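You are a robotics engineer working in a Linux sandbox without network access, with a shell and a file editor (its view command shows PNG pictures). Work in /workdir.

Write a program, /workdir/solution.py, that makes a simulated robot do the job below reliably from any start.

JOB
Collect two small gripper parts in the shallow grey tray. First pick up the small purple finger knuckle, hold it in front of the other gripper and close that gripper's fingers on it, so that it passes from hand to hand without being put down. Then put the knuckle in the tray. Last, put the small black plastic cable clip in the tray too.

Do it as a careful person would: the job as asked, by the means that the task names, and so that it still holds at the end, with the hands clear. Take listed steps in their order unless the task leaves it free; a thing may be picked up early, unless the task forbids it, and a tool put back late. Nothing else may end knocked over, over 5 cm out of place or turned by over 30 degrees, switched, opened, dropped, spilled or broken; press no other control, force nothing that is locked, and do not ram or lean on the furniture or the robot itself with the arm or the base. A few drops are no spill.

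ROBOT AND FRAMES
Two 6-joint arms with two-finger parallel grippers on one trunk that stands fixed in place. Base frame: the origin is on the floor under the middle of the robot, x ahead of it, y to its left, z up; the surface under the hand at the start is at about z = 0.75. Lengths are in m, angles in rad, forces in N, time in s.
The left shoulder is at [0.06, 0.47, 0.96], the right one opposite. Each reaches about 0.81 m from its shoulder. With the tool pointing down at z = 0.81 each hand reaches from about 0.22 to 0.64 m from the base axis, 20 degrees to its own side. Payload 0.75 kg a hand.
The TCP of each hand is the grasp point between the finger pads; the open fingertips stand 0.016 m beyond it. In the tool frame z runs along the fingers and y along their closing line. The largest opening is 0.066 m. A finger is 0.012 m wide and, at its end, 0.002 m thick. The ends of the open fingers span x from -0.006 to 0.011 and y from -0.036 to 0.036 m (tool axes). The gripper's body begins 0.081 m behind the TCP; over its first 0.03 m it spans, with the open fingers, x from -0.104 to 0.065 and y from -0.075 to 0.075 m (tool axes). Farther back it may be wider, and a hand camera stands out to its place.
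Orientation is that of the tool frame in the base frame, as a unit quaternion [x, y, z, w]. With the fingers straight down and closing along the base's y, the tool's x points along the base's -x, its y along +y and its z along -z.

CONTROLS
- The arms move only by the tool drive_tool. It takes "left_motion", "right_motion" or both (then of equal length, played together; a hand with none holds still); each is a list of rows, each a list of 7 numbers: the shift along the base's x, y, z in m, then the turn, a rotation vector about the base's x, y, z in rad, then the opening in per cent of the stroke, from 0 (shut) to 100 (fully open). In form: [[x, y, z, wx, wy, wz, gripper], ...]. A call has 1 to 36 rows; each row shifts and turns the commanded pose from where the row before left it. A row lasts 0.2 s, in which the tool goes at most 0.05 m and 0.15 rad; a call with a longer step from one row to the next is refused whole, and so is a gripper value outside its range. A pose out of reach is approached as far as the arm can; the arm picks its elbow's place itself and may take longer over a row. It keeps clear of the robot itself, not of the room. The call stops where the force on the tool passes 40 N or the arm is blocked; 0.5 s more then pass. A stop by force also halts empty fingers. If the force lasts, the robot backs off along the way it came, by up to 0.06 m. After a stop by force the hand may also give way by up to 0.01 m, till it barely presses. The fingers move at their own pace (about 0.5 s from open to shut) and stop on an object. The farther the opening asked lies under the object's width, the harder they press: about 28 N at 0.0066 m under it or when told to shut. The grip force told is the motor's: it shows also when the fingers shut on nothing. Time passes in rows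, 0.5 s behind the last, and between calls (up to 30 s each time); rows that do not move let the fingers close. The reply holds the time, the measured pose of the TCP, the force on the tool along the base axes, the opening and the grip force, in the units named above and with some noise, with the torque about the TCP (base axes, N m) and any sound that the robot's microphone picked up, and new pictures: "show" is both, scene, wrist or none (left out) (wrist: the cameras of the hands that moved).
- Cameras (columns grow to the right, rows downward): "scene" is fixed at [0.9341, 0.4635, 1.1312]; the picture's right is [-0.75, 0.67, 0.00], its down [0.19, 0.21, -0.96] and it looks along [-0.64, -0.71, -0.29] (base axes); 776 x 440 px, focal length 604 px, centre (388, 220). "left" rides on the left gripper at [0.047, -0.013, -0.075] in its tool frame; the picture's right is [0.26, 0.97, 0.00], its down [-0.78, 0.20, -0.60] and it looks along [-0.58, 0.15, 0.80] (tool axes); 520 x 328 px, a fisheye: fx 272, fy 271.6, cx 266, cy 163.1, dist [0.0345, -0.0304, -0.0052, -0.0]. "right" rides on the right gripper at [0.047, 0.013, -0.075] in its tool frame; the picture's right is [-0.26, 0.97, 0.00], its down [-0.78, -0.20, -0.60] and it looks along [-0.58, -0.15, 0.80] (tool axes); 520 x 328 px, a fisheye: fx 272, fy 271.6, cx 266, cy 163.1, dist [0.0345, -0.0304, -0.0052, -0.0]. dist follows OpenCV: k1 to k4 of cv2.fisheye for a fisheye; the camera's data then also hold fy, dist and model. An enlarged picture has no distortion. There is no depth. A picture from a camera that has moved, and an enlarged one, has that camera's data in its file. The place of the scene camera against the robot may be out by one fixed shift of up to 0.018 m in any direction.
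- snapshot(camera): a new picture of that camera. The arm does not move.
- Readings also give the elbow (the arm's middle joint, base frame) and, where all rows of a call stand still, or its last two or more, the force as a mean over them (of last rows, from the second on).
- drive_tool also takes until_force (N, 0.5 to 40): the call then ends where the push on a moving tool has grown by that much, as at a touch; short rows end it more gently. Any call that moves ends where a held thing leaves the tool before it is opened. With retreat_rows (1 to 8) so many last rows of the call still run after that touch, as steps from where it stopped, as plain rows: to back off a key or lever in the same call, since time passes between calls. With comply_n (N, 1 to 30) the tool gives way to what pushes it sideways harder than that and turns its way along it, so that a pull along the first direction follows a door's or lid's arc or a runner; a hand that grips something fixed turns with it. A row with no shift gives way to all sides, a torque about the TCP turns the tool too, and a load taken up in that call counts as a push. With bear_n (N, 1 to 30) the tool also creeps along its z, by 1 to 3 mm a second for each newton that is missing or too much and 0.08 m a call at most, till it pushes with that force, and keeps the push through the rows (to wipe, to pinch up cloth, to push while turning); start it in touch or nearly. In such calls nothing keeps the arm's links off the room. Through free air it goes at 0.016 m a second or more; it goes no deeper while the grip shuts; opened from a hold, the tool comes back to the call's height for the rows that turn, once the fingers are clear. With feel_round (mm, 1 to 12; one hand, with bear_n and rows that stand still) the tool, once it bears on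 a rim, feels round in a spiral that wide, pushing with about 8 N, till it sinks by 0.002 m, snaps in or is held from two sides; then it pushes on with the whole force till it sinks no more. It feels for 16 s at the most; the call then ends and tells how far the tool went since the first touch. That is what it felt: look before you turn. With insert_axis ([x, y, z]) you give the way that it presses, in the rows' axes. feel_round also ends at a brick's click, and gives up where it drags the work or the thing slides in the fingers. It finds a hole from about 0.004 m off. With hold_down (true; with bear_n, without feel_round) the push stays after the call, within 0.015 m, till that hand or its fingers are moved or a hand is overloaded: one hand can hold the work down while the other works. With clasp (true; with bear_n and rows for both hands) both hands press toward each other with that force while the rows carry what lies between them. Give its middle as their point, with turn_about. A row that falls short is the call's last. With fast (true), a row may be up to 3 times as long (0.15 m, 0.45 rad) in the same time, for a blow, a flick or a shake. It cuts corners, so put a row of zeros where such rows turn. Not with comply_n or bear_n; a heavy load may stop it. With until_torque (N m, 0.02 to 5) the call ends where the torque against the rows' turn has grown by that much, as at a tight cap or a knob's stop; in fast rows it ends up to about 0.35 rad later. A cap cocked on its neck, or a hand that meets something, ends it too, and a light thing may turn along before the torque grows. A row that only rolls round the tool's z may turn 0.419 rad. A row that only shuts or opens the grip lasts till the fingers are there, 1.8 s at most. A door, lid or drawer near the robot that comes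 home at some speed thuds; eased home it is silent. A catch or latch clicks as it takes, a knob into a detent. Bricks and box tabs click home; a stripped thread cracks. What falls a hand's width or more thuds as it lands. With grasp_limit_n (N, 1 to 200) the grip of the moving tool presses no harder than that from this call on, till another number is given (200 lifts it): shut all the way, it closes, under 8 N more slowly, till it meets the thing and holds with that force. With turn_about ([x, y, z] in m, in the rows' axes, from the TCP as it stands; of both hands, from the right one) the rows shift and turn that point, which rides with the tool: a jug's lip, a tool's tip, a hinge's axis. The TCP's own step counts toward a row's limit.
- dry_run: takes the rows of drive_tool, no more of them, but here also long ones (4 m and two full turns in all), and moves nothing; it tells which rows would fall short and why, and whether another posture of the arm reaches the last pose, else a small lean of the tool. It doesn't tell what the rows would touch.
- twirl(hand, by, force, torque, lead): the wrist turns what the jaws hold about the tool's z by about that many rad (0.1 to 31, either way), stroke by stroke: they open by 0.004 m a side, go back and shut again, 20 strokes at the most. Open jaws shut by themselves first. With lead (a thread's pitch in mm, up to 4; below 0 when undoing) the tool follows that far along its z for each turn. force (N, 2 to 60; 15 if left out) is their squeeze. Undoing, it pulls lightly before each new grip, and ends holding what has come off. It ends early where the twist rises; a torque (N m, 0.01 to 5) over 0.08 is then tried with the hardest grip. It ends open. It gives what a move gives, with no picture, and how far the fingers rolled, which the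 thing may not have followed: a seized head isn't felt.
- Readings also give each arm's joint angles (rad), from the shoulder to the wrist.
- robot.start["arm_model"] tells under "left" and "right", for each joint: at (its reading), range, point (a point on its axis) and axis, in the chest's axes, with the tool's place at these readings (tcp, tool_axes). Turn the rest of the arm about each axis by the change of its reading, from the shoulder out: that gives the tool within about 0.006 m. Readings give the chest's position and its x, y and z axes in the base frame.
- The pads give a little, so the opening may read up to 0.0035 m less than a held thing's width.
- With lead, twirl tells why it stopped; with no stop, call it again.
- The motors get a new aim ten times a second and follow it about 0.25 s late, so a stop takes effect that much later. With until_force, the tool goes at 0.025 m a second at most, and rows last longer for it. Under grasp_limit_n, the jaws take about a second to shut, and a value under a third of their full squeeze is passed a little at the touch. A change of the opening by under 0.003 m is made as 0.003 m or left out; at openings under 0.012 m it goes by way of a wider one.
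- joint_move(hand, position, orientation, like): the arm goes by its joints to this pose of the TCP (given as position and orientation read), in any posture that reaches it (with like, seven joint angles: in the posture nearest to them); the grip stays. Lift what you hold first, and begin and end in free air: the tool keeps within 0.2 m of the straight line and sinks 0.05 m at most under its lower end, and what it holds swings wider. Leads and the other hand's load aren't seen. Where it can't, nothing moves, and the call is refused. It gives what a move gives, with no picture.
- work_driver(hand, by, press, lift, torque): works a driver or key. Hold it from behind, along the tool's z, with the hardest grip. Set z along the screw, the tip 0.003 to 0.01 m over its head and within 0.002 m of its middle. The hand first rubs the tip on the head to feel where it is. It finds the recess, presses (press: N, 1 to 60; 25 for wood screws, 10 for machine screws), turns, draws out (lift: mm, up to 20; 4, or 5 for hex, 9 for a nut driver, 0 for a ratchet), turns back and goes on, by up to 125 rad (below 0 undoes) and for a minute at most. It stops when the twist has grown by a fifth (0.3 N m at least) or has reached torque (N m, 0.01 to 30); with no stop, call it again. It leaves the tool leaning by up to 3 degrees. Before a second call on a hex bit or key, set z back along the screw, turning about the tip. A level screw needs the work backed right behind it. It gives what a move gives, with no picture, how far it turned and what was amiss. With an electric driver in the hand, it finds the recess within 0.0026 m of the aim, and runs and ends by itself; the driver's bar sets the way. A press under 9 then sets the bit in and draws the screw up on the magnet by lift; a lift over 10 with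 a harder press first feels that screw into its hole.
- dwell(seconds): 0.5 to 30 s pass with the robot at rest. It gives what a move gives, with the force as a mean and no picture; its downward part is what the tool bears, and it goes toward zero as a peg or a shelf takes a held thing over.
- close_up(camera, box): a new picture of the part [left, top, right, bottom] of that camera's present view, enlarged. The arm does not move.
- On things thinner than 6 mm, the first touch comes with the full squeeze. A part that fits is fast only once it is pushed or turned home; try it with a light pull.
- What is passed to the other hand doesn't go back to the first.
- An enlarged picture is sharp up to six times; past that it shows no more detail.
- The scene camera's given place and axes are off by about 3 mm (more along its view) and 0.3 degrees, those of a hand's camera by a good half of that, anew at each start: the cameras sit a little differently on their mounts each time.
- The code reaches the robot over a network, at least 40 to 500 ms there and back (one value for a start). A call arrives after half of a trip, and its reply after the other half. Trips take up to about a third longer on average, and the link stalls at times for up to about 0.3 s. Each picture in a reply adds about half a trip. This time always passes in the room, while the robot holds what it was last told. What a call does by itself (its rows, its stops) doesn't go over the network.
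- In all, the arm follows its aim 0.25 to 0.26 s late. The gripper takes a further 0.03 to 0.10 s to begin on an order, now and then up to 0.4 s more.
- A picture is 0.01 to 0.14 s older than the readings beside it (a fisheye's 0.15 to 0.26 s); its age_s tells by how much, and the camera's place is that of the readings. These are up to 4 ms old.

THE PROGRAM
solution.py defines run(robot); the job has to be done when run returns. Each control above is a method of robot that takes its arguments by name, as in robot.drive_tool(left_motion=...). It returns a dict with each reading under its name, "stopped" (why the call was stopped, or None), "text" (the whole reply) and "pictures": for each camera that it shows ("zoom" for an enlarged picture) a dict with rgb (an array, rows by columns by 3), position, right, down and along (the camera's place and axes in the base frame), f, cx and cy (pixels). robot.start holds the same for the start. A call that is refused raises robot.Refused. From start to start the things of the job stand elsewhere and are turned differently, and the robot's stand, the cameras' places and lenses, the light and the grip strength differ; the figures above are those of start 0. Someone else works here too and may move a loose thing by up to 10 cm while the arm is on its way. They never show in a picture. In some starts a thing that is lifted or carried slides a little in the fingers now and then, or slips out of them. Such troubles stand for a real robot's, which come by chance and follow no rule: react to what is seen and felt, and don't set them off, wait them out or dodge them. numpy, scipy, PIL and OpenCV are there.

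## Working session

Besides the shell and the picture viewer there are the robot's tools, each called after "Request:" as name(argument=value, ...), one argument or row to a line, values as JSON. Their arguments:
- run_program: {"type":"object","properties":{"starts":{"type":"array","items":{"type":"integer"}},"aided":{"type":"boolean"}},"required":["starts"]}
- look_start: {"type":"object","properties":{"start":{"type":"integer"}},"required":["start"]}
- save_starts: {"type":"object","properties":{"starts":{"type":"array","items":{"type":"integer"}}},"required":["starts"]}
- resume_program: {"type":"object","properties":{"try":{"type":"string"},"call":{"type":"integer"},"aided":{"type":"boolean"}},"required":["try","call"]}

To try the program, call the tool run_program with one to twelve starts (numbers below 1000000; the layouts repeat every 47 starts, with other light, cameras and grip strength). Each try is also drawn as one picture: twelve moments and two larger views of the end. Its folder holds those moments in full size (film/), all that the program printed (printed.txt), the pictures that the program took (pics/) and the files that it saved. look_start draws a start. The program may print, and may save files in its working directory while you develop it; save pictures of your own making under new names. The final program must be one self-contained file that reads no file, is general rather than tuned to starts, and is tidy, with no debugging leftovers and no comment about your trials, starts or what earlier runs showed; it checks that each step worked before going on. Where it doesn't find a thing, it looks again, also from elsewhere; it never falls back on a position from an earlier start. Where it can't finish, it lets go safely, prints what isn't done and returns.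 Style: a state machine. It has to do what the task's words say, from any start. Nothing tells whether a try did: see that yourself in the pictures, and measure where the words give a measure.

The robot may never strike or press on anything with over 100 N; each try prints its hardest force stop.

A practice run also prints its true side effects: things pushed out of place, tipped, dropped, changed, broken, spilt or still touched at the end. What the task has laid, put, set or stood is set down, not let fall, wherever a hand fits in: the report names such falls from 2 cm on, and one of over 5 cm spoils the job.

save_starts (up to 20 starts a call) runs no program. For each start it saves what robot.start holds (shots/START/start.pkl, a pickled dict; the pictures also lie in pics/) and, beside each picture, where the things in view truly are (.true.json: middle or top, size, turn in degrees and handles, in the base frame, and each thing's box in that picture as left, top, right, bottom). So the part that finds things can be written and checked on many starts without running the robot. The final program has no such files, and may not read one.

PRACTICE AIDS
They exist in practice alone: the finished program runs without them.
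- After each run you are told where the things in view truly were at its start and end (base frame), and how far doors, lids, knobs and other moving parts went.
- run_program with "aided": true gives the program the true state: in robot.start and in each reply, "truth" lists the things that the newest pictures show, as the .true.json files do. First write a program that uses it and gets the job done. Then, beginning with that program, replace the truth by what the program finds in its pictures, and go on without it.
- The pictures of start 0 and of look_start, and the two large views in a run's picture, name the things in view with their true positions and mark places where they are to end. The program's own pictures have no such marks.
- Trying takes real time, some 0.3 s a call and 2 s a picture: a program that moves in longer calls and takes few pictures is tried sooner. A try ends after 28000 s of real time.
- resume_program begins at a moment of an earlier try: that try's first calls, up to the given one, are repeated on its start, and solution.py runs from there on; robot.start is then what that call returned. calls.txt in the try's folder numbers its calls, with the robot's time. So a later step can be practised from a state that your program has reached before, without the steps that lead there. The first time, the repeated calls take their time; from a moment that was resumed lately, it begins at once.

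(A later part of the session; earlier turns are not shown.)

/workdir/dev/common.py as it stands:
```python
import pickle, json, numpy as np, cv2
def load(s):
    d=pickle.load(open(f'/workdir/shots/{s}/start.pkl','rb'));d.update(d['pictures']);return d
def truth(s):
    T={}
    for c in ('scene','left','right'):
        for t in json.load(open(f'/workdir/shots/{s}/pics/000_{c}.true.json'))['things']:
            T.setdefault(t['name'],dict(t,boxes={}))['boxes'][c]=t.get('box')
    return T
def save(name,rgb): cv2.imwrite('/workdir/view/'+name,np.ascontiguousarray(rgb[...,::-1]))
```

View /workdir/view/scenes0.png

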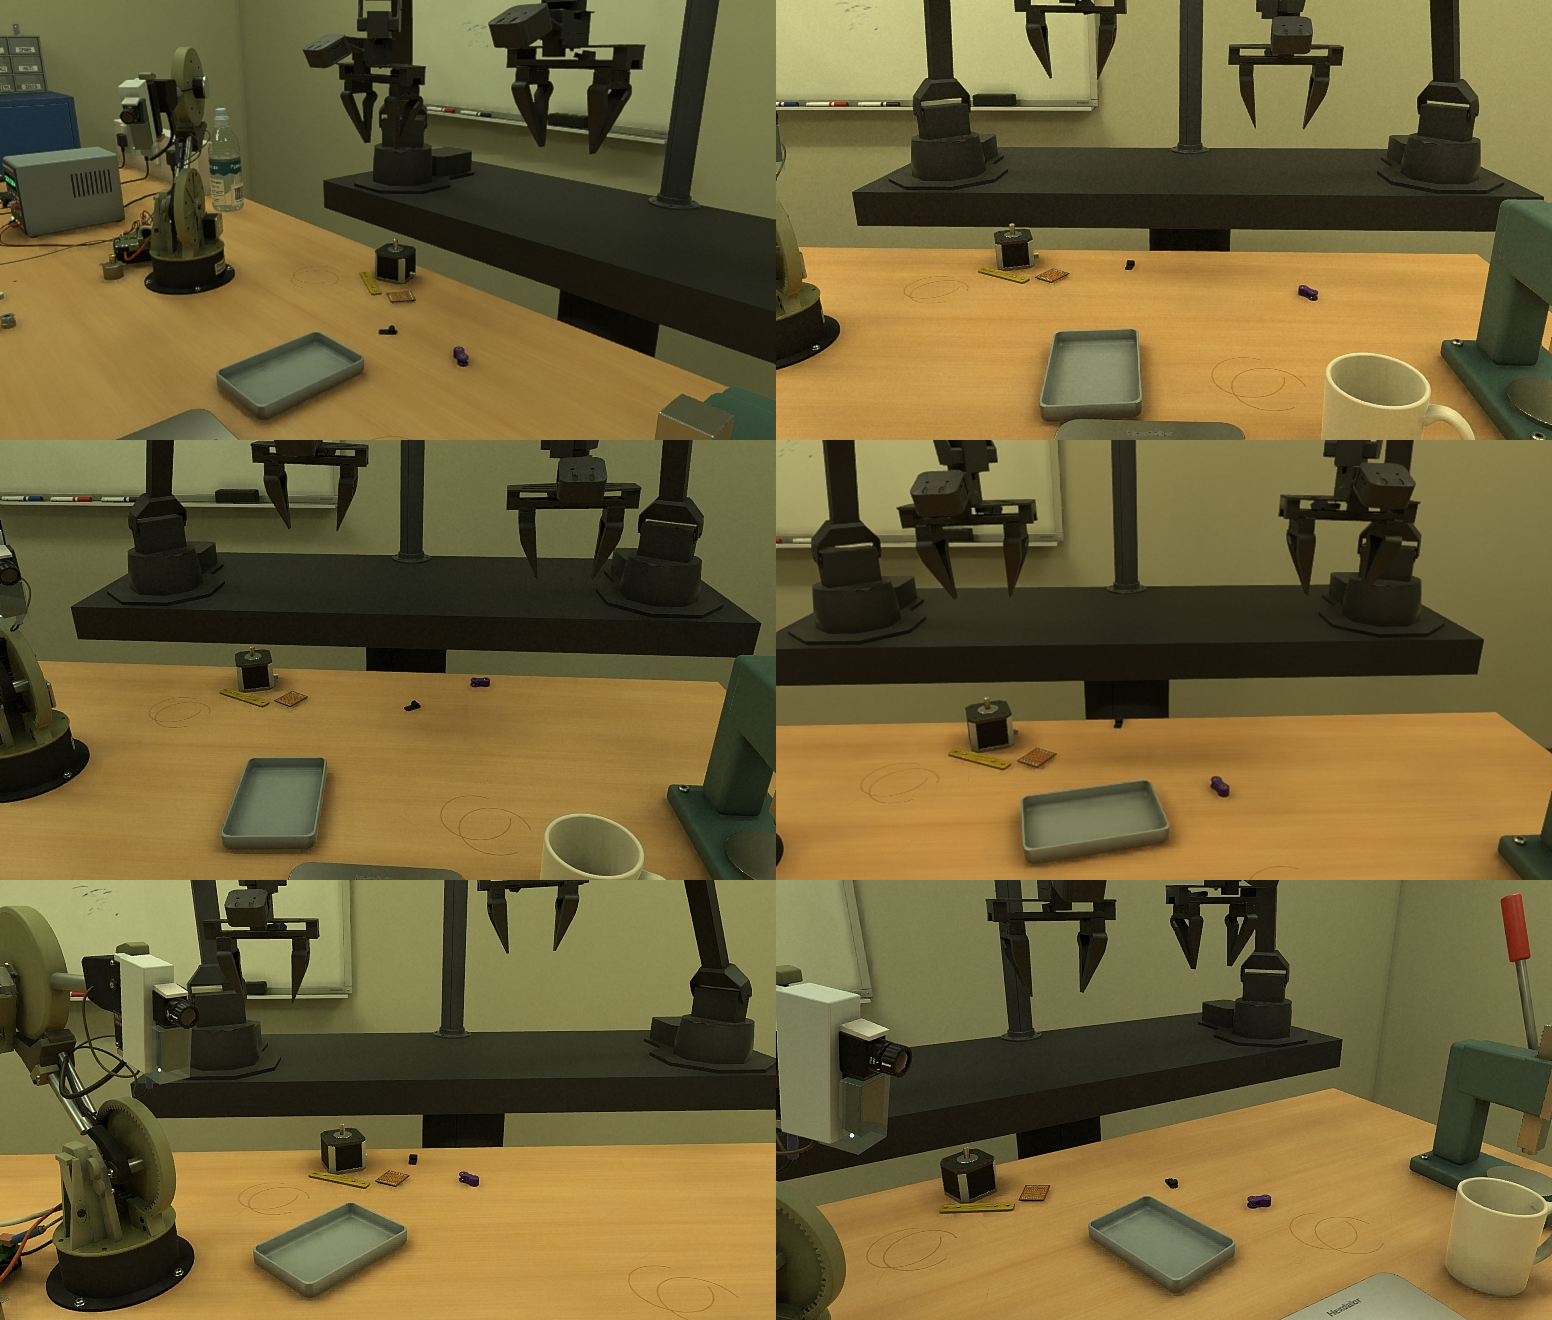

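View /workdir/view/scenes1.png

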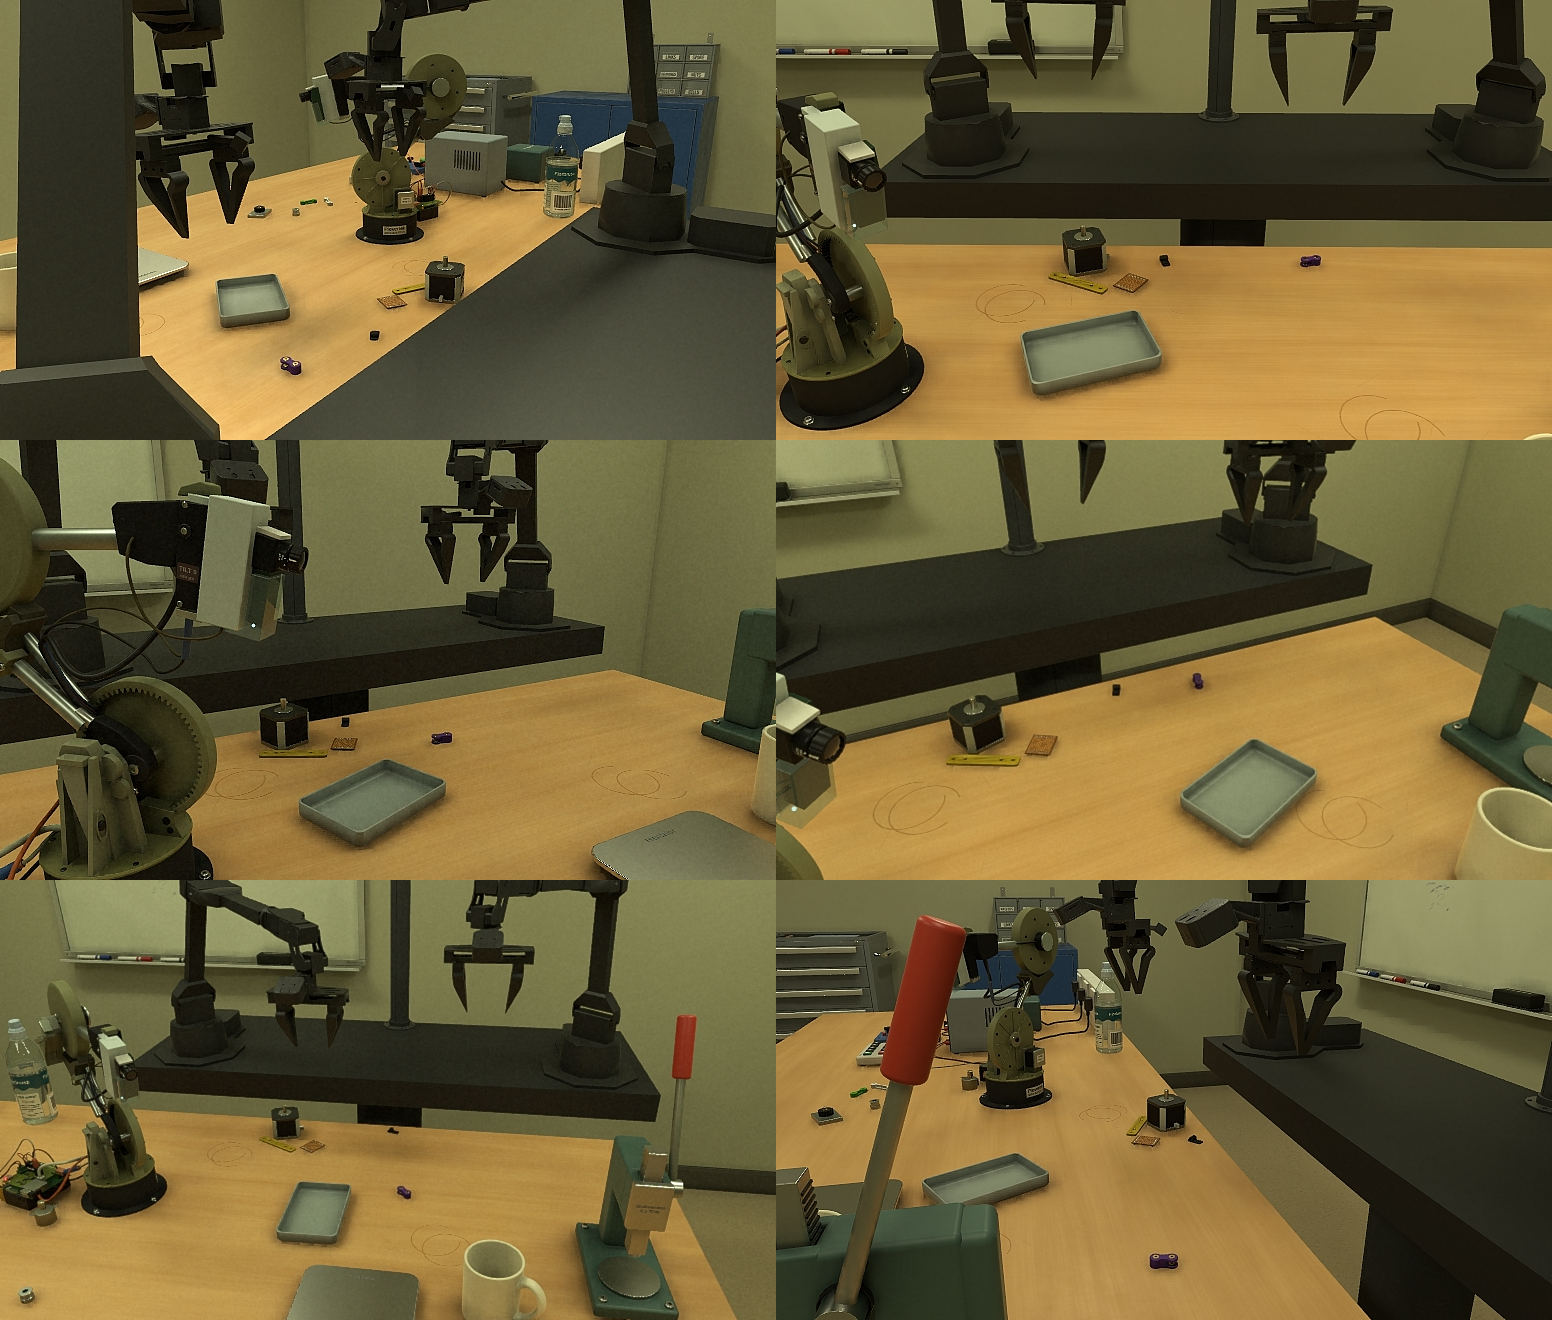

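View /workdir/view/wrists.png

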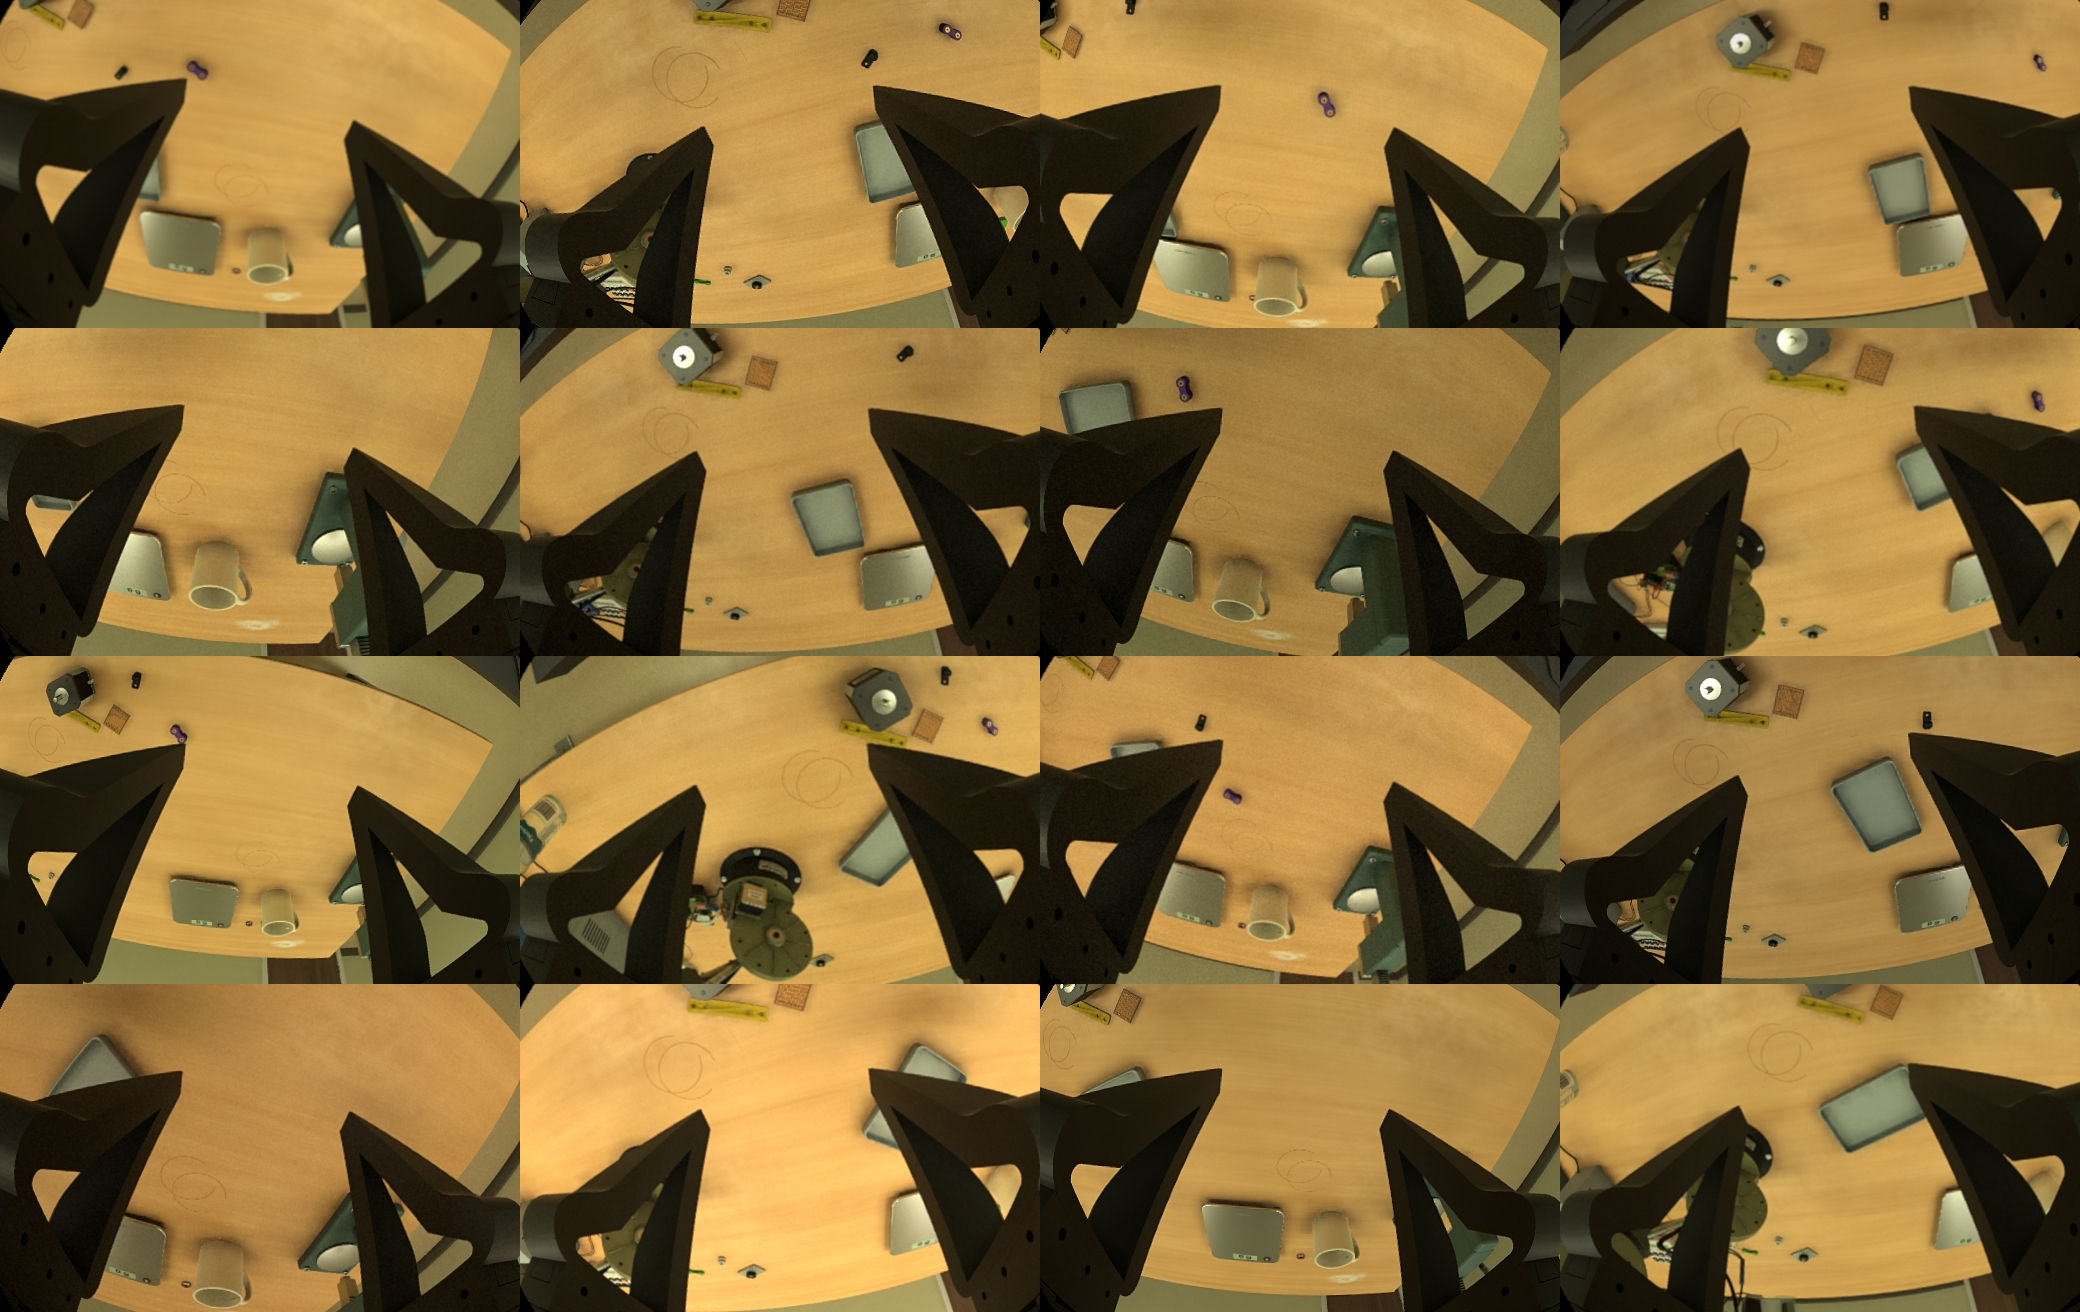

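```bash
cd /workdir/dev; cat >> common.py <<'E'
def cam_R(p): 
    R=np.array([p['right'],p['down'],p['along']],float).T
    u,_,vt=np.linalg.svd(R); return u@vt
def unproj(p,uv):
    uv=np.atleast_2d(np.array(uv,float))
    x=(uv[:,0]-p['cx'])/p['f']; y=(uv[:,1]-p['cy'])/p.get('fy',p['f'])
    if p.get('model')=='fisheye':
        rd=np.hypot(x,y); th=rd.copy(); k=p['dist']
        for _ in range(8): th=rd/(1+k[0]*th**2+k[1]*th**4+k[2]*th**6+k[3]*th**8)
        s=np.sin(th)/np.maximum(rd,1e-9); d=np.c_[x*s,y*s,np.cos(th)]
    else:
        d=np.c_[x,y,np.ones_like(x)]; d/=np.linalg.norm(d,axis=1)[:,None]
    return d@cam_R(p).T
def proj(p,X):
    c=(np.atleast_2d(X)-np.array(p['position']))@cam_R(p)
    if p.get('model')=='fisheye':
        r=np.hypot(c[:,0],c[:,1]); th=np.arctan2(r,c[:,2]);k=p['dist']
        s=th*(1+k[0]*th**2+k[1]*th**4+k[2]*th**6+k[3]*th**8)/np.maximum(r,1e-9)
    else: s=1/c[:,2]
    return np.c_[p['cx']+p['f']*c[:,0]*s,p['cy']+p.get('fy',p['f'])*c[:,1]*s]
def hit(p,uv,z):
    d=unproj(p,uv); o=np.array(p['position']); return o+d*((z-o[2])/d[:,2])[:,None]
E
python3 -c "
from common import *
np.set_printoptions(precision=1,suppress=True,linewidth=200)
for s in list(range(14))+[47,48]:
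    T=truth(s); d=load(s); o=[]
    for c in ('scene','left','right'):
      for n in ('small purple finger knuckle','black cable clip'):
        b=T[n]['boxes'].get(c)
        if b: o.append(c[0]+str((hit(d[c],[(b[0]+b[2])/2,(b[1]+b[3])/2],T[n]['centre'][2])[0]-T[n]['centre'])[:2]*1000))
    print(s,*o)
print()
for n in ('large stepper motor','brown prototype board','yellow motor strap','camera head','boom turntable','press lever','mug','press ram'):
    A=np.array([truth(s)[n]['centre'] for s in range(47) if n in truth(s)]); print(n,A.min(0)*1000,A.max(0)*1000)
"; python3 -c "
from common import *
for s in range(60):
    d=load(s);print(s,d['scene']['position'].round(2),end='; ')
"
```

```text
0 s[3.  0.7] s[2.8 2.5] l[-4.2  0.6] l[1.3 1.9] r[-9.8 -1.3] r[-7.6 -1. ]
1 s[8.8 9.6] s[13.4 12.1] l[6.4 6.2] l[25.3 -1.6] r[12.8  6.2] r[5.2 5. ]
2 s[10.2 -4.3] s[11.1 -1.9] l[  1.3 -22.6] l[ 12.2 -14.3] r[ 2.9 16. ] r[ 1.1 11.6]
3 s[20.5 -9.5] s[31.8 -5.5] l[-10.1  12.4] l[-8.3 23.6] r[-10.9 -19.7] r[  0.2 -16.3]
4 s[13.1 -6.5] s[19.7 -5.6] l[-15.7  -5.2] l[-11.4 -12.3] r[ 9.4 -1.8] r[ 8.6 -3.5]
5 s[ 19.8 -11.6] s[ 29.2 -13.9] l[-1.1 -5.2] l[-6.1 -0.1] r[-4.8 -1.3]
6 s[-0.   0.1] s[-4.   7.7] l[ 6.5 -3.6] l[-4.6  4. ] r[ -6.6 -23.7] r[ -3.5 -18.3]
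7 s[-1.7  2.9] s[2.7 4.1] l[ -9.3 -15.1] l[ 17.7 -18.2] r[25.3 16.3] r[11.5 12.3]
8 s[ 7.9 -3.3] s[13.5 -2.2] l[-2.3  5.9] l[-0.3  9.8] r[-3.1 11.1] r[-1.7  7.7]
9 s[17.7 -5.7] s[20.8 -5. ] l[ 8.3 17.5] l[ 7.6 26. ] r[-4.3 -3.8] r[-0.2 -5.3]
10 s[ 31.4 -10. ] s[ 36.8 -10.1] l[ -0.6 -10.7] r[-18.8 -27.3]
11 s[ 6.8 18.4] s[11.9 27.6] l[19.5 -1.7] l[-14.  24.] r[ 31.8 -59.8] r[ 15.4 -14.8]
12 s[22.2 14.9] s[28.3 14.7] l[ 4.4 -6.2] l[ 4.3 -6. ] r[-6.4 27.3] r[-12.8  24.5]
13 s[13.3 16.9] s[21.  27.3] l[-14.7 -21.5] l[-20.  -21.1] r[-3.5 10.2] r[-0.1  3.4]
47 s[ 4.8 -9.9] s[ 7.2 -9.7] l[-1.9  2.5] l[3.  5.2] r[-8.8 -3.2] r[-6.4 -2.4]
48 s[-8.7 -4.1] s[-7.7 -2.1] l[3.6 6.5] l[22.2 -0. ] r[12.5  8. ] r[6.1 6.5]

large stepper motor [ 295. -279.  775.] [ 345. -179.  775.]
brown prototype board [ 350. -212.  752.] [ 400. -111.  752.]
yellow motor strap [ 348. -288.  752.] [ 398. -187.  752.]
camera head [ 643. -414. 1034.] [ 693. -314. 1034.]
boom turntable [ 557. -499.  852.] [ 607. -399.  852.]
press lever [ 616.  380. 1031.] [ 666.  480. 1031.]
mug [770. 210. 797.] [770. 210. 797.]
press ram [690. 340. 903.] [740. 440. 903.]
0 [0.93 0.46 1.13]; 1 [ 1.19 -0.    1.11]; 2 [1.17 0.05 1.19]; 3 [1.1  0.02 1.13]; 4 [ 1.17 -0.19  1.11]; 5 [ 1.03 -0.35  1.12]; 6 [-0.13  0.55  1.13]; 7 [ 1.08 -0.1   1.2 ]; 8 [ 1.03 -0.39  1.06]; 9 [ 0.98 -0.22  1.22]; 10 [1.41 0.19 1.37]; 11 [0.6  0.72 1.14]; 12 [1.04 0.27 1.11]; 13 [0.92 0.49 1.09]; 14 [1.12 0.14 1.21]; 15 [0.5  0.67 1.06]; 16 [1.46 0.06 1.22]; 17 [0.94 0.53 1.13]; 18 [ 1.09 -0.12  1.09]; 19 [1.13 0.19 1.09]; 20 [1.11 0.74 1.39]; 21 [ 1.39 -0.22  1.33]; 22 [1.06 0.27 1.03]; 23 [ 1.02 -0.43  1.21]; 24 [ 1.03 -0.21  1.16]; 25 [0.82 0.47 1.21]; 26 [1.16 0.12 1.06]; 27 [0.96 0.79 1.38]; 28 [ 1.37 -0.65  1.11]; 29 [0.38 0.81 1.12]; 30 [1.14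 0.11 1.18]; 31 [0.99 0.26 1.1 ]; 32 [ 1.35 -0.45  1.17]; 33 [ 1.35 -0.25  1.35]; 34 [-0.23  0.46  1.2 ]; 35 [1.1  0.21 1.21]; 36 [ 1.16 -0.14  1.14]; 37 [1.29 0.15 1.08]; 38 [0.62 0.66 1.06]; 39 [1.11 0.22 1.12]; 40 [0.63 0.69 1.15]; 41 [ 1.12 -0.16  1.11]; 42 [1.03 0.08 1.23]; 43 [ 1.22 -0.08  1.12]; 44 [ 1.16 -0.03  1.08]; 45 [0.82 0.51 1.17]; 46 [1.03 0.45 1.07]; 47 [ 1.12 -0.04  1.2 ]; 48 [1.15 0.12 1.22]; 49 [ 1.16 -0.04  1.14]; 50 [1.07 0.04 1.21]; 51 [0.82 0.52 1.11]; 52 [1.13 0.01 1.05]; 53 [0.63 0.62 1.23]; 54 [0.52 0.71 1.09]; 55 [ 1.07 -0.1   1.13]; 56 [1.01 0.43 1.11]; 57 [ 0.93 -0.47  1.12]; 58 [ 1.38 -0.65  1.16]; 59 [ 1.44 -0.48  1.21]; 
```

```bash
cd /workdir; cat > solution.py <<'E'
import numpy as np, pickle, time, os
from scipy.spatial.transform import Rotation as Rot
def cam_R(p):
    R=np.array([p['right'],p['down'],p['along']],float).T
    u,_,vt=np.linalg.svd(R); return u@vt
def proj(p,X):
    c=(np.atleast_2d(X)-np.array(p['position']))@cam_R(p)
    if p.get('model')=='fisheye':
        r=np.hypot(c[:,0],c[:,1]); th=np.arctan2(r,c[:,2]);k=p['dist']
        s=th*(1+k[0]*th**2+k[1]*th**4+k[2]*th**6+k[3]*th**8)/np.maximum(r,1e-9)
    else: s=1/c[:,2]
    return np.c_[p['cx']+p['f']*c[:,0]*s,p['cy']+p.get('fy',p['f'])*c[:,1]*s]
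def run(robot):
    print(os.getcwd(), os.cpu_count())
    log=[]
    def L(tag,r):
        log.append((tag,r)); print('==',tag); print(r['text']); return r
    st=robot.start; log.append(('start',st))
    T={t['name']:t for t in st['truth']} if isinstance(st['truth'],list) else st['truth']
    k=T['small purple finger knuckle']; c=T['black cable clip']
    sc=st['pictures']['scene']
    for n,t in (('k',k),('c',c)):
        u,v=proj(sc,t['centre'])[0]
        L('zoom'+n,robot.close_up(camera='scene',box=[int(u-50),int(v-30),int(u+50),int(v+30)]))
    u,v=proj(sc,st['left_position'])[0]
    L('zoomf',robot.close_up(camera='scene',box=[int(u-100),int(v-85),int(u+100),int(v+30)]))
    p=np.array(st['left_position']); R=Rot.from_quat(st['left_orientation'])
    def mv(dp,dw,g,n,**kw):
        rows=[[*(np.array(dp)/n),*(np.array(dw)/n),g]]*n
        return robot.drive_tool(left_motion=[[float(x) for x in r] for r in rows],**kw)
    yaw=np.radians((k['yaw']+90)%180-90)
    tgt=np.array(k['centre'])+[0,0,0.10]
    print('target',tgt)
    print(robot.dry_run(left_motion=[[*map(float,tgt-p),0,0,float(yaw),100]]))
    r=L('above',mv(tgt-p,[0,0,yaw],100,8,show='both'))
    for i in range(3): r=L('still',mv([0,0,0],[0,0,0],100,2))
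    for i in range(3): r=L('x+2',mv([0.002,0,0],[0,0,0],100,1))
    for i in range(3): r=L('x-2',mv([-0.002,0,0],[0,0,0],100,1))
    for i in range(3): r=L('z+2',mv([0,0,0.002],[0,0,0],100,1))
    for i in range(3): r=L('z-2',mv([0,0,-0.002],[0,0,0],100,1))
    r=L('down',mv([0,0,-0.055],[0,0,0],100,4,show='both'))
    r=L('snap',robot.snapshot(camera='left'))
    u,v=proj(r['pictures']['left'],k['centre'])[0]
    L('zoomw',robot.close_up(camera='left',box=[int(u-80),max(0,int(v-50)),int(u+80),int(v+50)]))
    L('zoomw2',robot.close_up(camera='left',box=[130,0,400,170]))
    u,v=proj(sc,r.get('left_position',tgt-[0,0,0.055]))[0]
    L('zoomf',robot.close_up(camera='scene',box=[int(u-100),int(v-70),int(u+100),int(v+45)]))
    r=L('close',mv([0,0,0],[0,0,0],0,4,show='both'))
    r=L('half',mv([0,0,0],[0,0,0],50,4,show='both'))
    pickle.dump(log,open('log.pkl','wb'))
E
```

```text
(no output)
```

Request:
run_program(
  starts=[1],
  aided=true,
)

```text
start 1: the program ran to its end; ended at 22 s after 27 calls; force stops 0; side effects: none; picture: runs/004_start1/film.png
truly, at the start (base frame, m): small purple finger knuckle middle [0.407, 0.164, 0.756], turned -144.0 degrees; parts tray middle [0.622, -0.107, 0.76], turned 6.0 degrees; black cable clip middle [0.305, -0.097, 0.755], turned 172.0 degrees; large stepper motor shaft middle [0.296, -0.283, 0.809], turned to 0.0 degrees (shut 0.0, open 360.0); large stepper motor middle [0.295, -0.279, 0.775], turned 110.0 degrees; brown prototype board middle [0.35, -0.212, 0.752], turned 59.0 degrees; yellow motor strap middle [0.348, -0.288, 0.752], turned 63.0 degrees; boom signal wire middle [0.535, -0.483, 0.98]; boom servo wire middle [0.547, -0.488, 0.966]; camera head middle [0.643, -0.414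, 1.034], turned to 0.0 degrees (shut 0.0, open 40.0); lens focus ring middle [0.672, -0.377, 1.041], turned to 0.0 degrees (shut 0.0, open 120.0); press ram middle [0.69, 0.34, 0.903], slid to 0.0 (shut 0.0, open 0.034); boom video cable middle [0.581, -0.494, 0.98]; boom forearm middle [0.517, -0.558, 1.056], turned to 0.0 degrees (shut 0.0, open 25.0)
truly, at the end (base frame, m): small purple finger knuckle middle [0.407, 0.164, 0.756], turned -144.0 degrees; parts tray middle [0.622, -0.107, 0.76], turned 6.0 degrees; black cable clip middle [0.305, -0.097, 0.755], turned 172.0 degrees; large stepper motor shaft middle [0.296, -0.283, 0.809], turned to 0.0 degrees (shut 0.0, open 360.0); large stepper motor middle [0.295, -0.279, 0.775], turned 110.0 degrees; brown prototype board middle [0.35, -0.212, 0.752], turned 59.0 degrees; yellow motor strap middle [0.348, -0.288, 0.752], turned 63.0 degrees; press ram middle [0.69, 0.34, 0.903], slid to 0.0 (shut 0.0, open 0.034); mug middle [0.77, 0.16, 0.797], turned 60.0 degrees; boom signal wire middle [0.535, -0.483, 0.98]; boom servo wire middle [0.547, -0.488, 0.966]; camera head middle [0.643, -0.414, 1.034], turned to 0.0 degrees (shut 0.0, open 40.0); lens focus ring middle [0.672, -0.377, 1.041], turned to 0.0 degrees (shut 0.0, open 120.0); boom video cable middle [0.581, -0.494, 0.98]; boom forearm middle [0.517, -0.558, 1.056], turned to 0.0 degrees (shut 0.0, open 25.0)
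truly, parts that move: large stepper motor shaft turns from 0 (shut) to 360 (open) degrees: 0 at the start, 0 to 0 on the way, 0 at the end; camera head turns from 0 (shut) to 40 (open) degrees: 0 at the start, 0 to 0 on the way, 0 at the end; lens focus ring turns from 0 (shut) to 120 (open) degrees: 0 at the start, 0 to 0 on the way, 0 at the end; press ram slides from 0 (shut) to 34 (open) mm: 0 at the start, 0 to 0 on the way, 0 at the end; boom forearm turns from 0 (shut) to 25 (open) degrees: 0 at the start, 0 to 0 on the way, 0 at the end
 1.354]
left_elbow: [0.221, 0.327, 1.1779]
right_position: [0.3121, -0.1685, 1.0591]
right_orientation: [0.001, 1.0, -0.003, -0.005]
right_ft_force: [-0.6, -0.9, 0.3]
right_wrist_torque: [-0.02, -0.05, -0.02]
right_gripper_width: 0.066
right_finger_force: 0.1
right_joint angles: [0.873, 0.122, 0.0, 1.422, 0.003, 1.609, 0.874]
right_elbow: [0.1211, -0.397, 1.251]
left joints allow a turn about the tool's z of: [4.363, -1.571]
chest position: [0.0, 0.0001, 0.9601]
chest axes: [[1.0, 0.0, 0.0], [0.0, 1.0, 0.0], [0.0, 0.0, 1.0]]
== snap
taken
== zoomw
2.95 times; it has an f, cx and cy of its own
== zoomw2
1.54 times; it has an f, cx and cy of its own
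== zoomf
3.83 times; it has an f, cx and cy of its own
== close
time_s: 20.4
left_position: [0.4062, 0.164, 0.8064]
left_orientation: [-0.308, 0.952, -0.001, 0.001]
left_ft_force: [1.2, -2.8, 4.9]
left_mean force: [2.0, -2.46, 4.64]
left_wrist_torque: [0.19, 0.12, 0.0]
left_gripper_width: 0.0
left_finger_force: 23.6
left_joint angles: [0.724, 0.585, 0.0, 1.592, 0.0, 0.962, 1.349]
left_elbow: [0.2209, 0.3271, 1.1769]
right_position: [0.3121, -0.1685, 1.0591]
right_orientation: [0.001, 1.0, -0.003, -0.005]
right_ft_force: [0.3, -1.1, 0.5]
right_mean force: [-0.23, -0.37, -0.03]
right_wrist_torque: [-0.09, -0.04, -0.03]
right_gripper_width: 0.066
right_finger_force: 0.1
right_joint angles: [0.873, 0.122, 0.0, 1.422, 0.003, 1.609, 0.874]
right_elbow: [0.1211, -0.397, 1.251]
left joints allow a turn about the tool's z of: [4.363, -1.571]
chest position: [0.0, 0.0001, 0.9601]
chest axes: [[1.0, 0.0, 0.0], [0.0, 1.0, 0.0], [0.0, 0.0, 1.0]]
== half
time_s: 22.2
left_position: [0.4066, 0.1649, 0.8059]
left_orientation: [-0.307, 0.952, 0.001, 0.002]
left_ft_force: [-0.5, 0.7, 3.5]
left_mean force: [0.55, -0.14, 3.79]
left_wrist_torque: [-0.11, 0.05, 0.03]
left_gripper_width: 0.033
left_finger_force: 0.0
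left_joint angles: [0.724, 0.586, 0.0, 1.593, -0.005, 0.962, 1.351]
left_elbow: [0.2209, 0.3271, 1.1769]
right_position: [0.3121, -0.1686, 1.0591]
right_orientation: [0.001, 1.0, -0.003, -0.005]
right_ft_force: [-0.4, -0.5, -0.2]
right_mean force: [-0.39, -0.21, 0.03]
right_wrist_torque: [-0.01, -0.06, 0.0]
right_gripper_width: 0.066
right_finger_force: 0.0
right_joint angles: [0.873, 0.122, 0.0, 1.422, 0.003, 1.609, 0.874]
right_elbow: [0.1211, -0.397, 1.251]
left joints allow a turn about the tool's z of: [4.363, -1.571]
chest position: [0.0, 0.0001, 0.9601]
chest axes: [[1.0, 0.0, 0.0], [0.0, 1.0, 0.0], [0.0, 0.0, 1.0]]
```

```bash
cd /workdir; ls runs/004_start1 runs/004_start1/*/; head -5 runs/004_start1/printed.txt | cut -c1-400; cat runs/004_start1/calls.txt | cut -c1-150 | head -8; cd dev; python3 - <<'E'
from common import *
from scipy.spatial.transform import Rotation as Rot
import glob
log=pickle.load(open(glob.glob('/workdir/runs/004_start1/**/log.pkl',recursive=True)[0],'rb'))
for t,r in log:
    if 'left_position' in r: print(t,r['time_s'],r['left_position'],r['left_orientation'],r['left_ft_force'])
    for c,p in r['pictures'].items(): print('   ',t,c,p['rgb'].shape,{k:(np.round(v,3) if k!='model' else v) for k,v in p.items() if k in('f','cx','cy','along','age_s')})
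print(log[4][1].keys())
Z=[r['pictures']['zoom']['rgb'] for t,r in log if 'zoom' in r['pictures']]
W=np.zeros((480*3,800*2,3),np.uint8)
for i,z in enumerate(Z): W[i//2*480:i//2*480+z.shape[0],i%2*800:i%2*800+z.shape[1]]=z
save('z.png',W)
E
```

```text
runs/004_start1:
calls.txt
film
film.png
log.pkl
pics
printed.txt
solution.py

runs/004_start1/film/:
00_0s.png
01_3s.png
02_3s.png
03_9s.png
04_14s.png
05_14s.png
06_18s.png
07_18s.png
08_20s.png
09_22s.png
10_22s.png
11_22s.png

runs/004_start1/pics/:
000_left.json
000_left.png
000_right.json
000_right.png
000_scene.json
000_scene.png
001_zoom.json
001_zoom.png
002_zoom.json
002_zoom.png
003_zoom.json
003_zoom.png
005_left.json
005_left.png
005_scene.json
005_scene.png
023_left.json
023_left.png
023_scene.json
023_scene.png
024_left.json
024_left.png
025_zoom.json
025_zoom.png
026_zoom.json
026_zoom.png
027_zoom.json
027_zoom.png
028_left.json
028_left.png
028_scene.json
028_scene.png
029_left.json
029_left.png
029_scene.json
029_scene.png
/workdir/runs/004_start1 2
== zoomk
7.33 times; it has an f, cx and cy of its own
== zoomc
7.33 times; it has an f, cx and cy of its own
1 0.1 s close_up
2 0.3 s close_up
3 0.5 s close_up
4 0.7 s dry_run
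5 3.0 s drive_tool
6 4.1 s drive_tool
7 5.2 s drive_tool
8 6.2 s drive_tool
start 0.0 [0.3328, 0.1198, 0.9913] [0.001, 1.0, 0.005, -0.004] [1.3, -0.2, -0.3]
    start scene (440, 776, 3) {'along': array([-0.951, -0.032, -0.307]), 'f': np.float64(597.6), 'cx': np.float64(388.0), 'cy': np.float64(220.0), 'age_s': np.float64(0.055)}
    start right (328, 520, 3) {'along': array([ 0.571, -0.161, -0.805]), 'f': np.float64(272.0), 'cx': np.float64(266.0), 'cy': np.float64(163.1), 'age_s': np.float64(0.16)}
    start left (328, 520, 3) {'along': array([ 0.569,  0.159, -0.806]), 'f': np.float64(272.0), 'cx': np.float64(266.0), 'cy': np.float64(163.1), 'age_s': np.float64(0.163)}
    zoomk zoom (440, 776, 3) {'along': array([-0.951, -0.032, -0.307]), 'f': np.float64(4382.6), 'cx': np.float64(-602.0), 'cy': np.float64(-293.3), 'age_s': np.float64(0.088)}
    zoomc zoom (440, 776, 3) {'along': array([-0.951, -0.032, -0.307]), 'f': np.float64(4382.6), 'cx': np.float64(688.7), 'cy': np.float64(-80.7), 'age_s': np.float64(0.099)}
    zoomf zoom (440, 776, 3) {'along': array([-0.951, -0.032, -0.307]), 'f': np.float64(2286.6), 'cx': np.float64(-17.6), 'cy': np.float64(727.0), 'age_s': np.float64(0.044)}
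above 3.0 [0.4058, 0.1633, 0.8621] [-0.306, 0.952, 0.001, 0.002] [3.4, -2.6, 5.9]
    above scene (440, 776, 3) {'along': array([-0.951, -0.032, -0.307]), 'f': np.float64(597.6), 'cx': np.float64(388.0), 'cy': np.float64(220.0), 'age_s': np.float64(0.093)}
    above left (328, 520, 3) {'along': array([ 0.382,  0.462, -0.8  ]), 'f': np.float64(272.0), 'cx': np.float64(266.0), 'cy': np.float64(163.1), 'age_s': np.float64(0.169)}
still 4.1 [0.4057, 0.1635, 0.8613] [-0.307, 0.952, 0.002, 0.002] [2.0, -1.8, 6.1]
still 5.2 [0.4056, 0.1637, 0.861] [-0.307, 0.952, 0.002, 0.002] [1.8, -1.9, 5.5]
still 6.2 [0.4055, 0.1638, 0.8607] [-0.307, 0.952, 0.002, 0.002] [1.2, -1.1, 5.3]
x+2 7.0 [0.4054, 0.1646, 0.8591] [-0.307, 0.952, 0.004, 0.001] [-13.1, 10.5, -0.3]
x+2 7.9 [0.4071, 0.1648, 0.8581] [-0.308, 0.951, 0.005, 0.0] [-15.1, 11.7, 0.0]
x+2 8.7 [0.4091, 0.1643, 0.8585] [-0.309, 0.951, 0.005, 0.0] [-14.3, 12.5, -1.3]
x-2 9.5 [0.4096, 0.164, 0.8588] [-0.309, 0.951, 0.005, 0.0] [-2.7, 3.0, 2.1]
x-2 10.3 [0.4089, 0.1637, 0.8587] [-0.309, 0.951, 0.005, 0.0] [6.4, -4.3, 3.9]
x-2 11.2 [0.4069, 0.1634, 0.8572] [-0.309, 0.951, 0.006, 0.0] [8.0, -5.8, 3.6]
z+2 12.0 [0.4067, 0.1635, 0.857] [-0.309, 0.951, 0.006, -0.001] [3.7, -4.4, 0.6]
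z+2 12.8 [0.4065, 0.1638, 0.857] [-0.309, 0.951, 0.007, -0.001] [3.2, -3.1, -1.5]
z+2 13.7 [0.4053, 0.1648, 0.8569] [-0.309, 0.951, 0.01, -0.003] [3.5, -3.0, -3.6]
z-2 14.5 [0.4052, 0.1649, 0.8569] [-0.309, 0.951, 0.01, -0.003] [5.9, -4.9, -0.7]
z-2 15.3 [0.4057, 0.1645, 0.8568] [-0.309, 0.951, 0.008, -0.002] [7.2, -6.9, 2.0]
z-2 16.2 [0.4062, 0.1644, 0.8568] [-0.309, 0.951, 0.008, -0.002] [9.1, -7.0, 1.3]
down 17.6 [0.4064, 0.1638, 0.8085] [-0.308, 0.951, 0.001, 0.003] [4.0, -2.9, 6.1]
    down scene (440, 776, 3) {'along': array([-0.951, -0.032, -0.307]), 'f': np.float64(597.6), 'cx': np.float64(388.0), 'cy': np.float64(220.0), 'age_s': np.float64(0.05)}
    down left (328, 520, 3) {'along': array([ 0.381,  0.464, -0.8  ]), 'f': np.float64(272.0), 'cx': np.float64(266.0), 'cy': np.float64(163.1), 'age_s': np.float64(0.159)}
    snap left (328, 520, 3) {'along': array([ 0.38 ,  0.464, -0.8  ]), 'f': np.float64(272.0), 'cx': np.float64(266.0), 'cy': np.float64(163.1), 'age_s': np.float64(0.173)}
    zoomw zoom (520, 520, 3) {'along': array([ 0.38 ,  0.465, -0.8  ]), 'f': np.float64(801.1), 'cx': np.float64(263.2), 'cy': np.float64(500.6), 'age_s': np.float64(0.174)}
    zoomw2 zoom (520, 520, 3) {'along': array([ 0.38 ,  0.465, -0.8  ]), 'f': np.float64(419.0), 'cx': np.float64(262.1), 'cy': np.float64(411.5), 'age_s': np.float64(0.185)}
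    zoomf zoom (440, 776, 3) {'along': array([-0.951, -0.032, -0.307]), 'f': np.float64(2286.6), 'cx': np.float64(-140.0), 'cy': np.float64(114.8), 'age_s': np.float64(0.077)}
close 20.4 [0.4062, 0.164, 0.8064] [-0.308, 0.952, -0.001, 0.001] [1.2, -2.8, 4.9]
    close scene (440, 776, 3) {'along': array([-0.951, -0.032, -0.307]), 'f': np.float64(597.6), 'cx': np.float64(388.0), 'cy': np.float64(220.0), 'age_s': np.float64(0.071)}
    close left (328, 520, 3) {'along': array([ 0.38 ,  0.46 , -0.802]), 'f': np.float64(272.0), 'cx': np.float64(266.0), 'cy': np.float64(163.1), 'age_s': np.float64(0.18)}
half 22.2 [0.4066, 0.1649, 0.8059] [-0.307, 0.952, 0.001, 0.002] [-0.5, 0.7, 3.5]
    half scene (440, 776, 3) {'along': array([-0.951, -0.032, -0.307]), 'f': np.float64(597.6), 'cx': np.float64(388.0), 'cy': np.float64(220.0), 'age_s': np.float64(0.059)}
    half left (328, 520, 3) {'along': array([ 0.382,  0.463, -0.8  ]), 'f': np.float64(272.0), 'cx': np.float64(266.0), 'cy': np.float64(163.1), 'age_s': np.float64(0.167)}
dict_keys(['stopped', 'text', 'time_s', 'left_position', 'left_orientation', 'left_ft_force', 'left_wrist_torque', 'left_gripper_width', 'left_finger_force', 'left_joint angles', 'left_elbow', 'right_position', 'right_orientation', 'right_ft_force', 'right_wrist_torque', 'right_gripper_width', 'right_finger_force', 'right_joint angles', 'right_elbow', "left joints allow a turn about the tool's z of", 'chest position', 'chest axes', 'truth', 'pictures'])Traceback (most recent call last):
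  File "<stdin>", line 11, in <module>
ValueError: could not broadcast input array from shape (520,520,3) into shape (480,520,3)
```

View /workdir/view/z.png

```text
The path /workdir/view/z.png does not exist. Please provide a valid path.
```

```bash
cd /workdir/dev; cat >> common.py <<'E'
def sheet(name,ims,cols,scale=1.0,labels=None):
    ims=[np.repeat(i[...,None],3,2) if i.ndim==2 else i for i in ims]
    if scale!=1: ims=[cv2.resize(i,None,fx=scale,fy=scale,interpolation=cv2.INTER_AREA if scale<1 else cv2.INTER_CUBIC) for i in ims]
    h=max(i.shape[0] for i in ims); w=max(i.shape[1] for i in ims); rows=-(-len(ims)//cols)
    W=np.zeros((h*rows,w*cols,3),np.uint8)
    for i,z in enumerate(ims):
        W[i//cols*h:i//cols*h+z.shape[0],i%cols*w:i%cols*w+z.shape[1]]=z
        if labels: cv2.putText(W,str(labels[i]),(i%cols*w+3,i//cols*h+14),0,0.45,(0,255,255),1)
    save(name,W)
def gamma(im,g=0.6): return (255*(im/255.)**g).astype(np.uint8)
E
python3 - <<'E'
from common import *
log=pickle.load(open('/workdir/runs/004_start1/log.pkl','rb'))
Z=[gamma(r['pictures']['zoom']['rgb'],.7) for t,r in log if 'zoom' in r['pictures']]
sheet('z.png',Z,2)
sheet('w.png',[r['pictures']['left']['rgb'] for t,r in log[1:] if 'left' in r['pictures'] and t!='snap'],2)
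E
```

```text
(no output)
```

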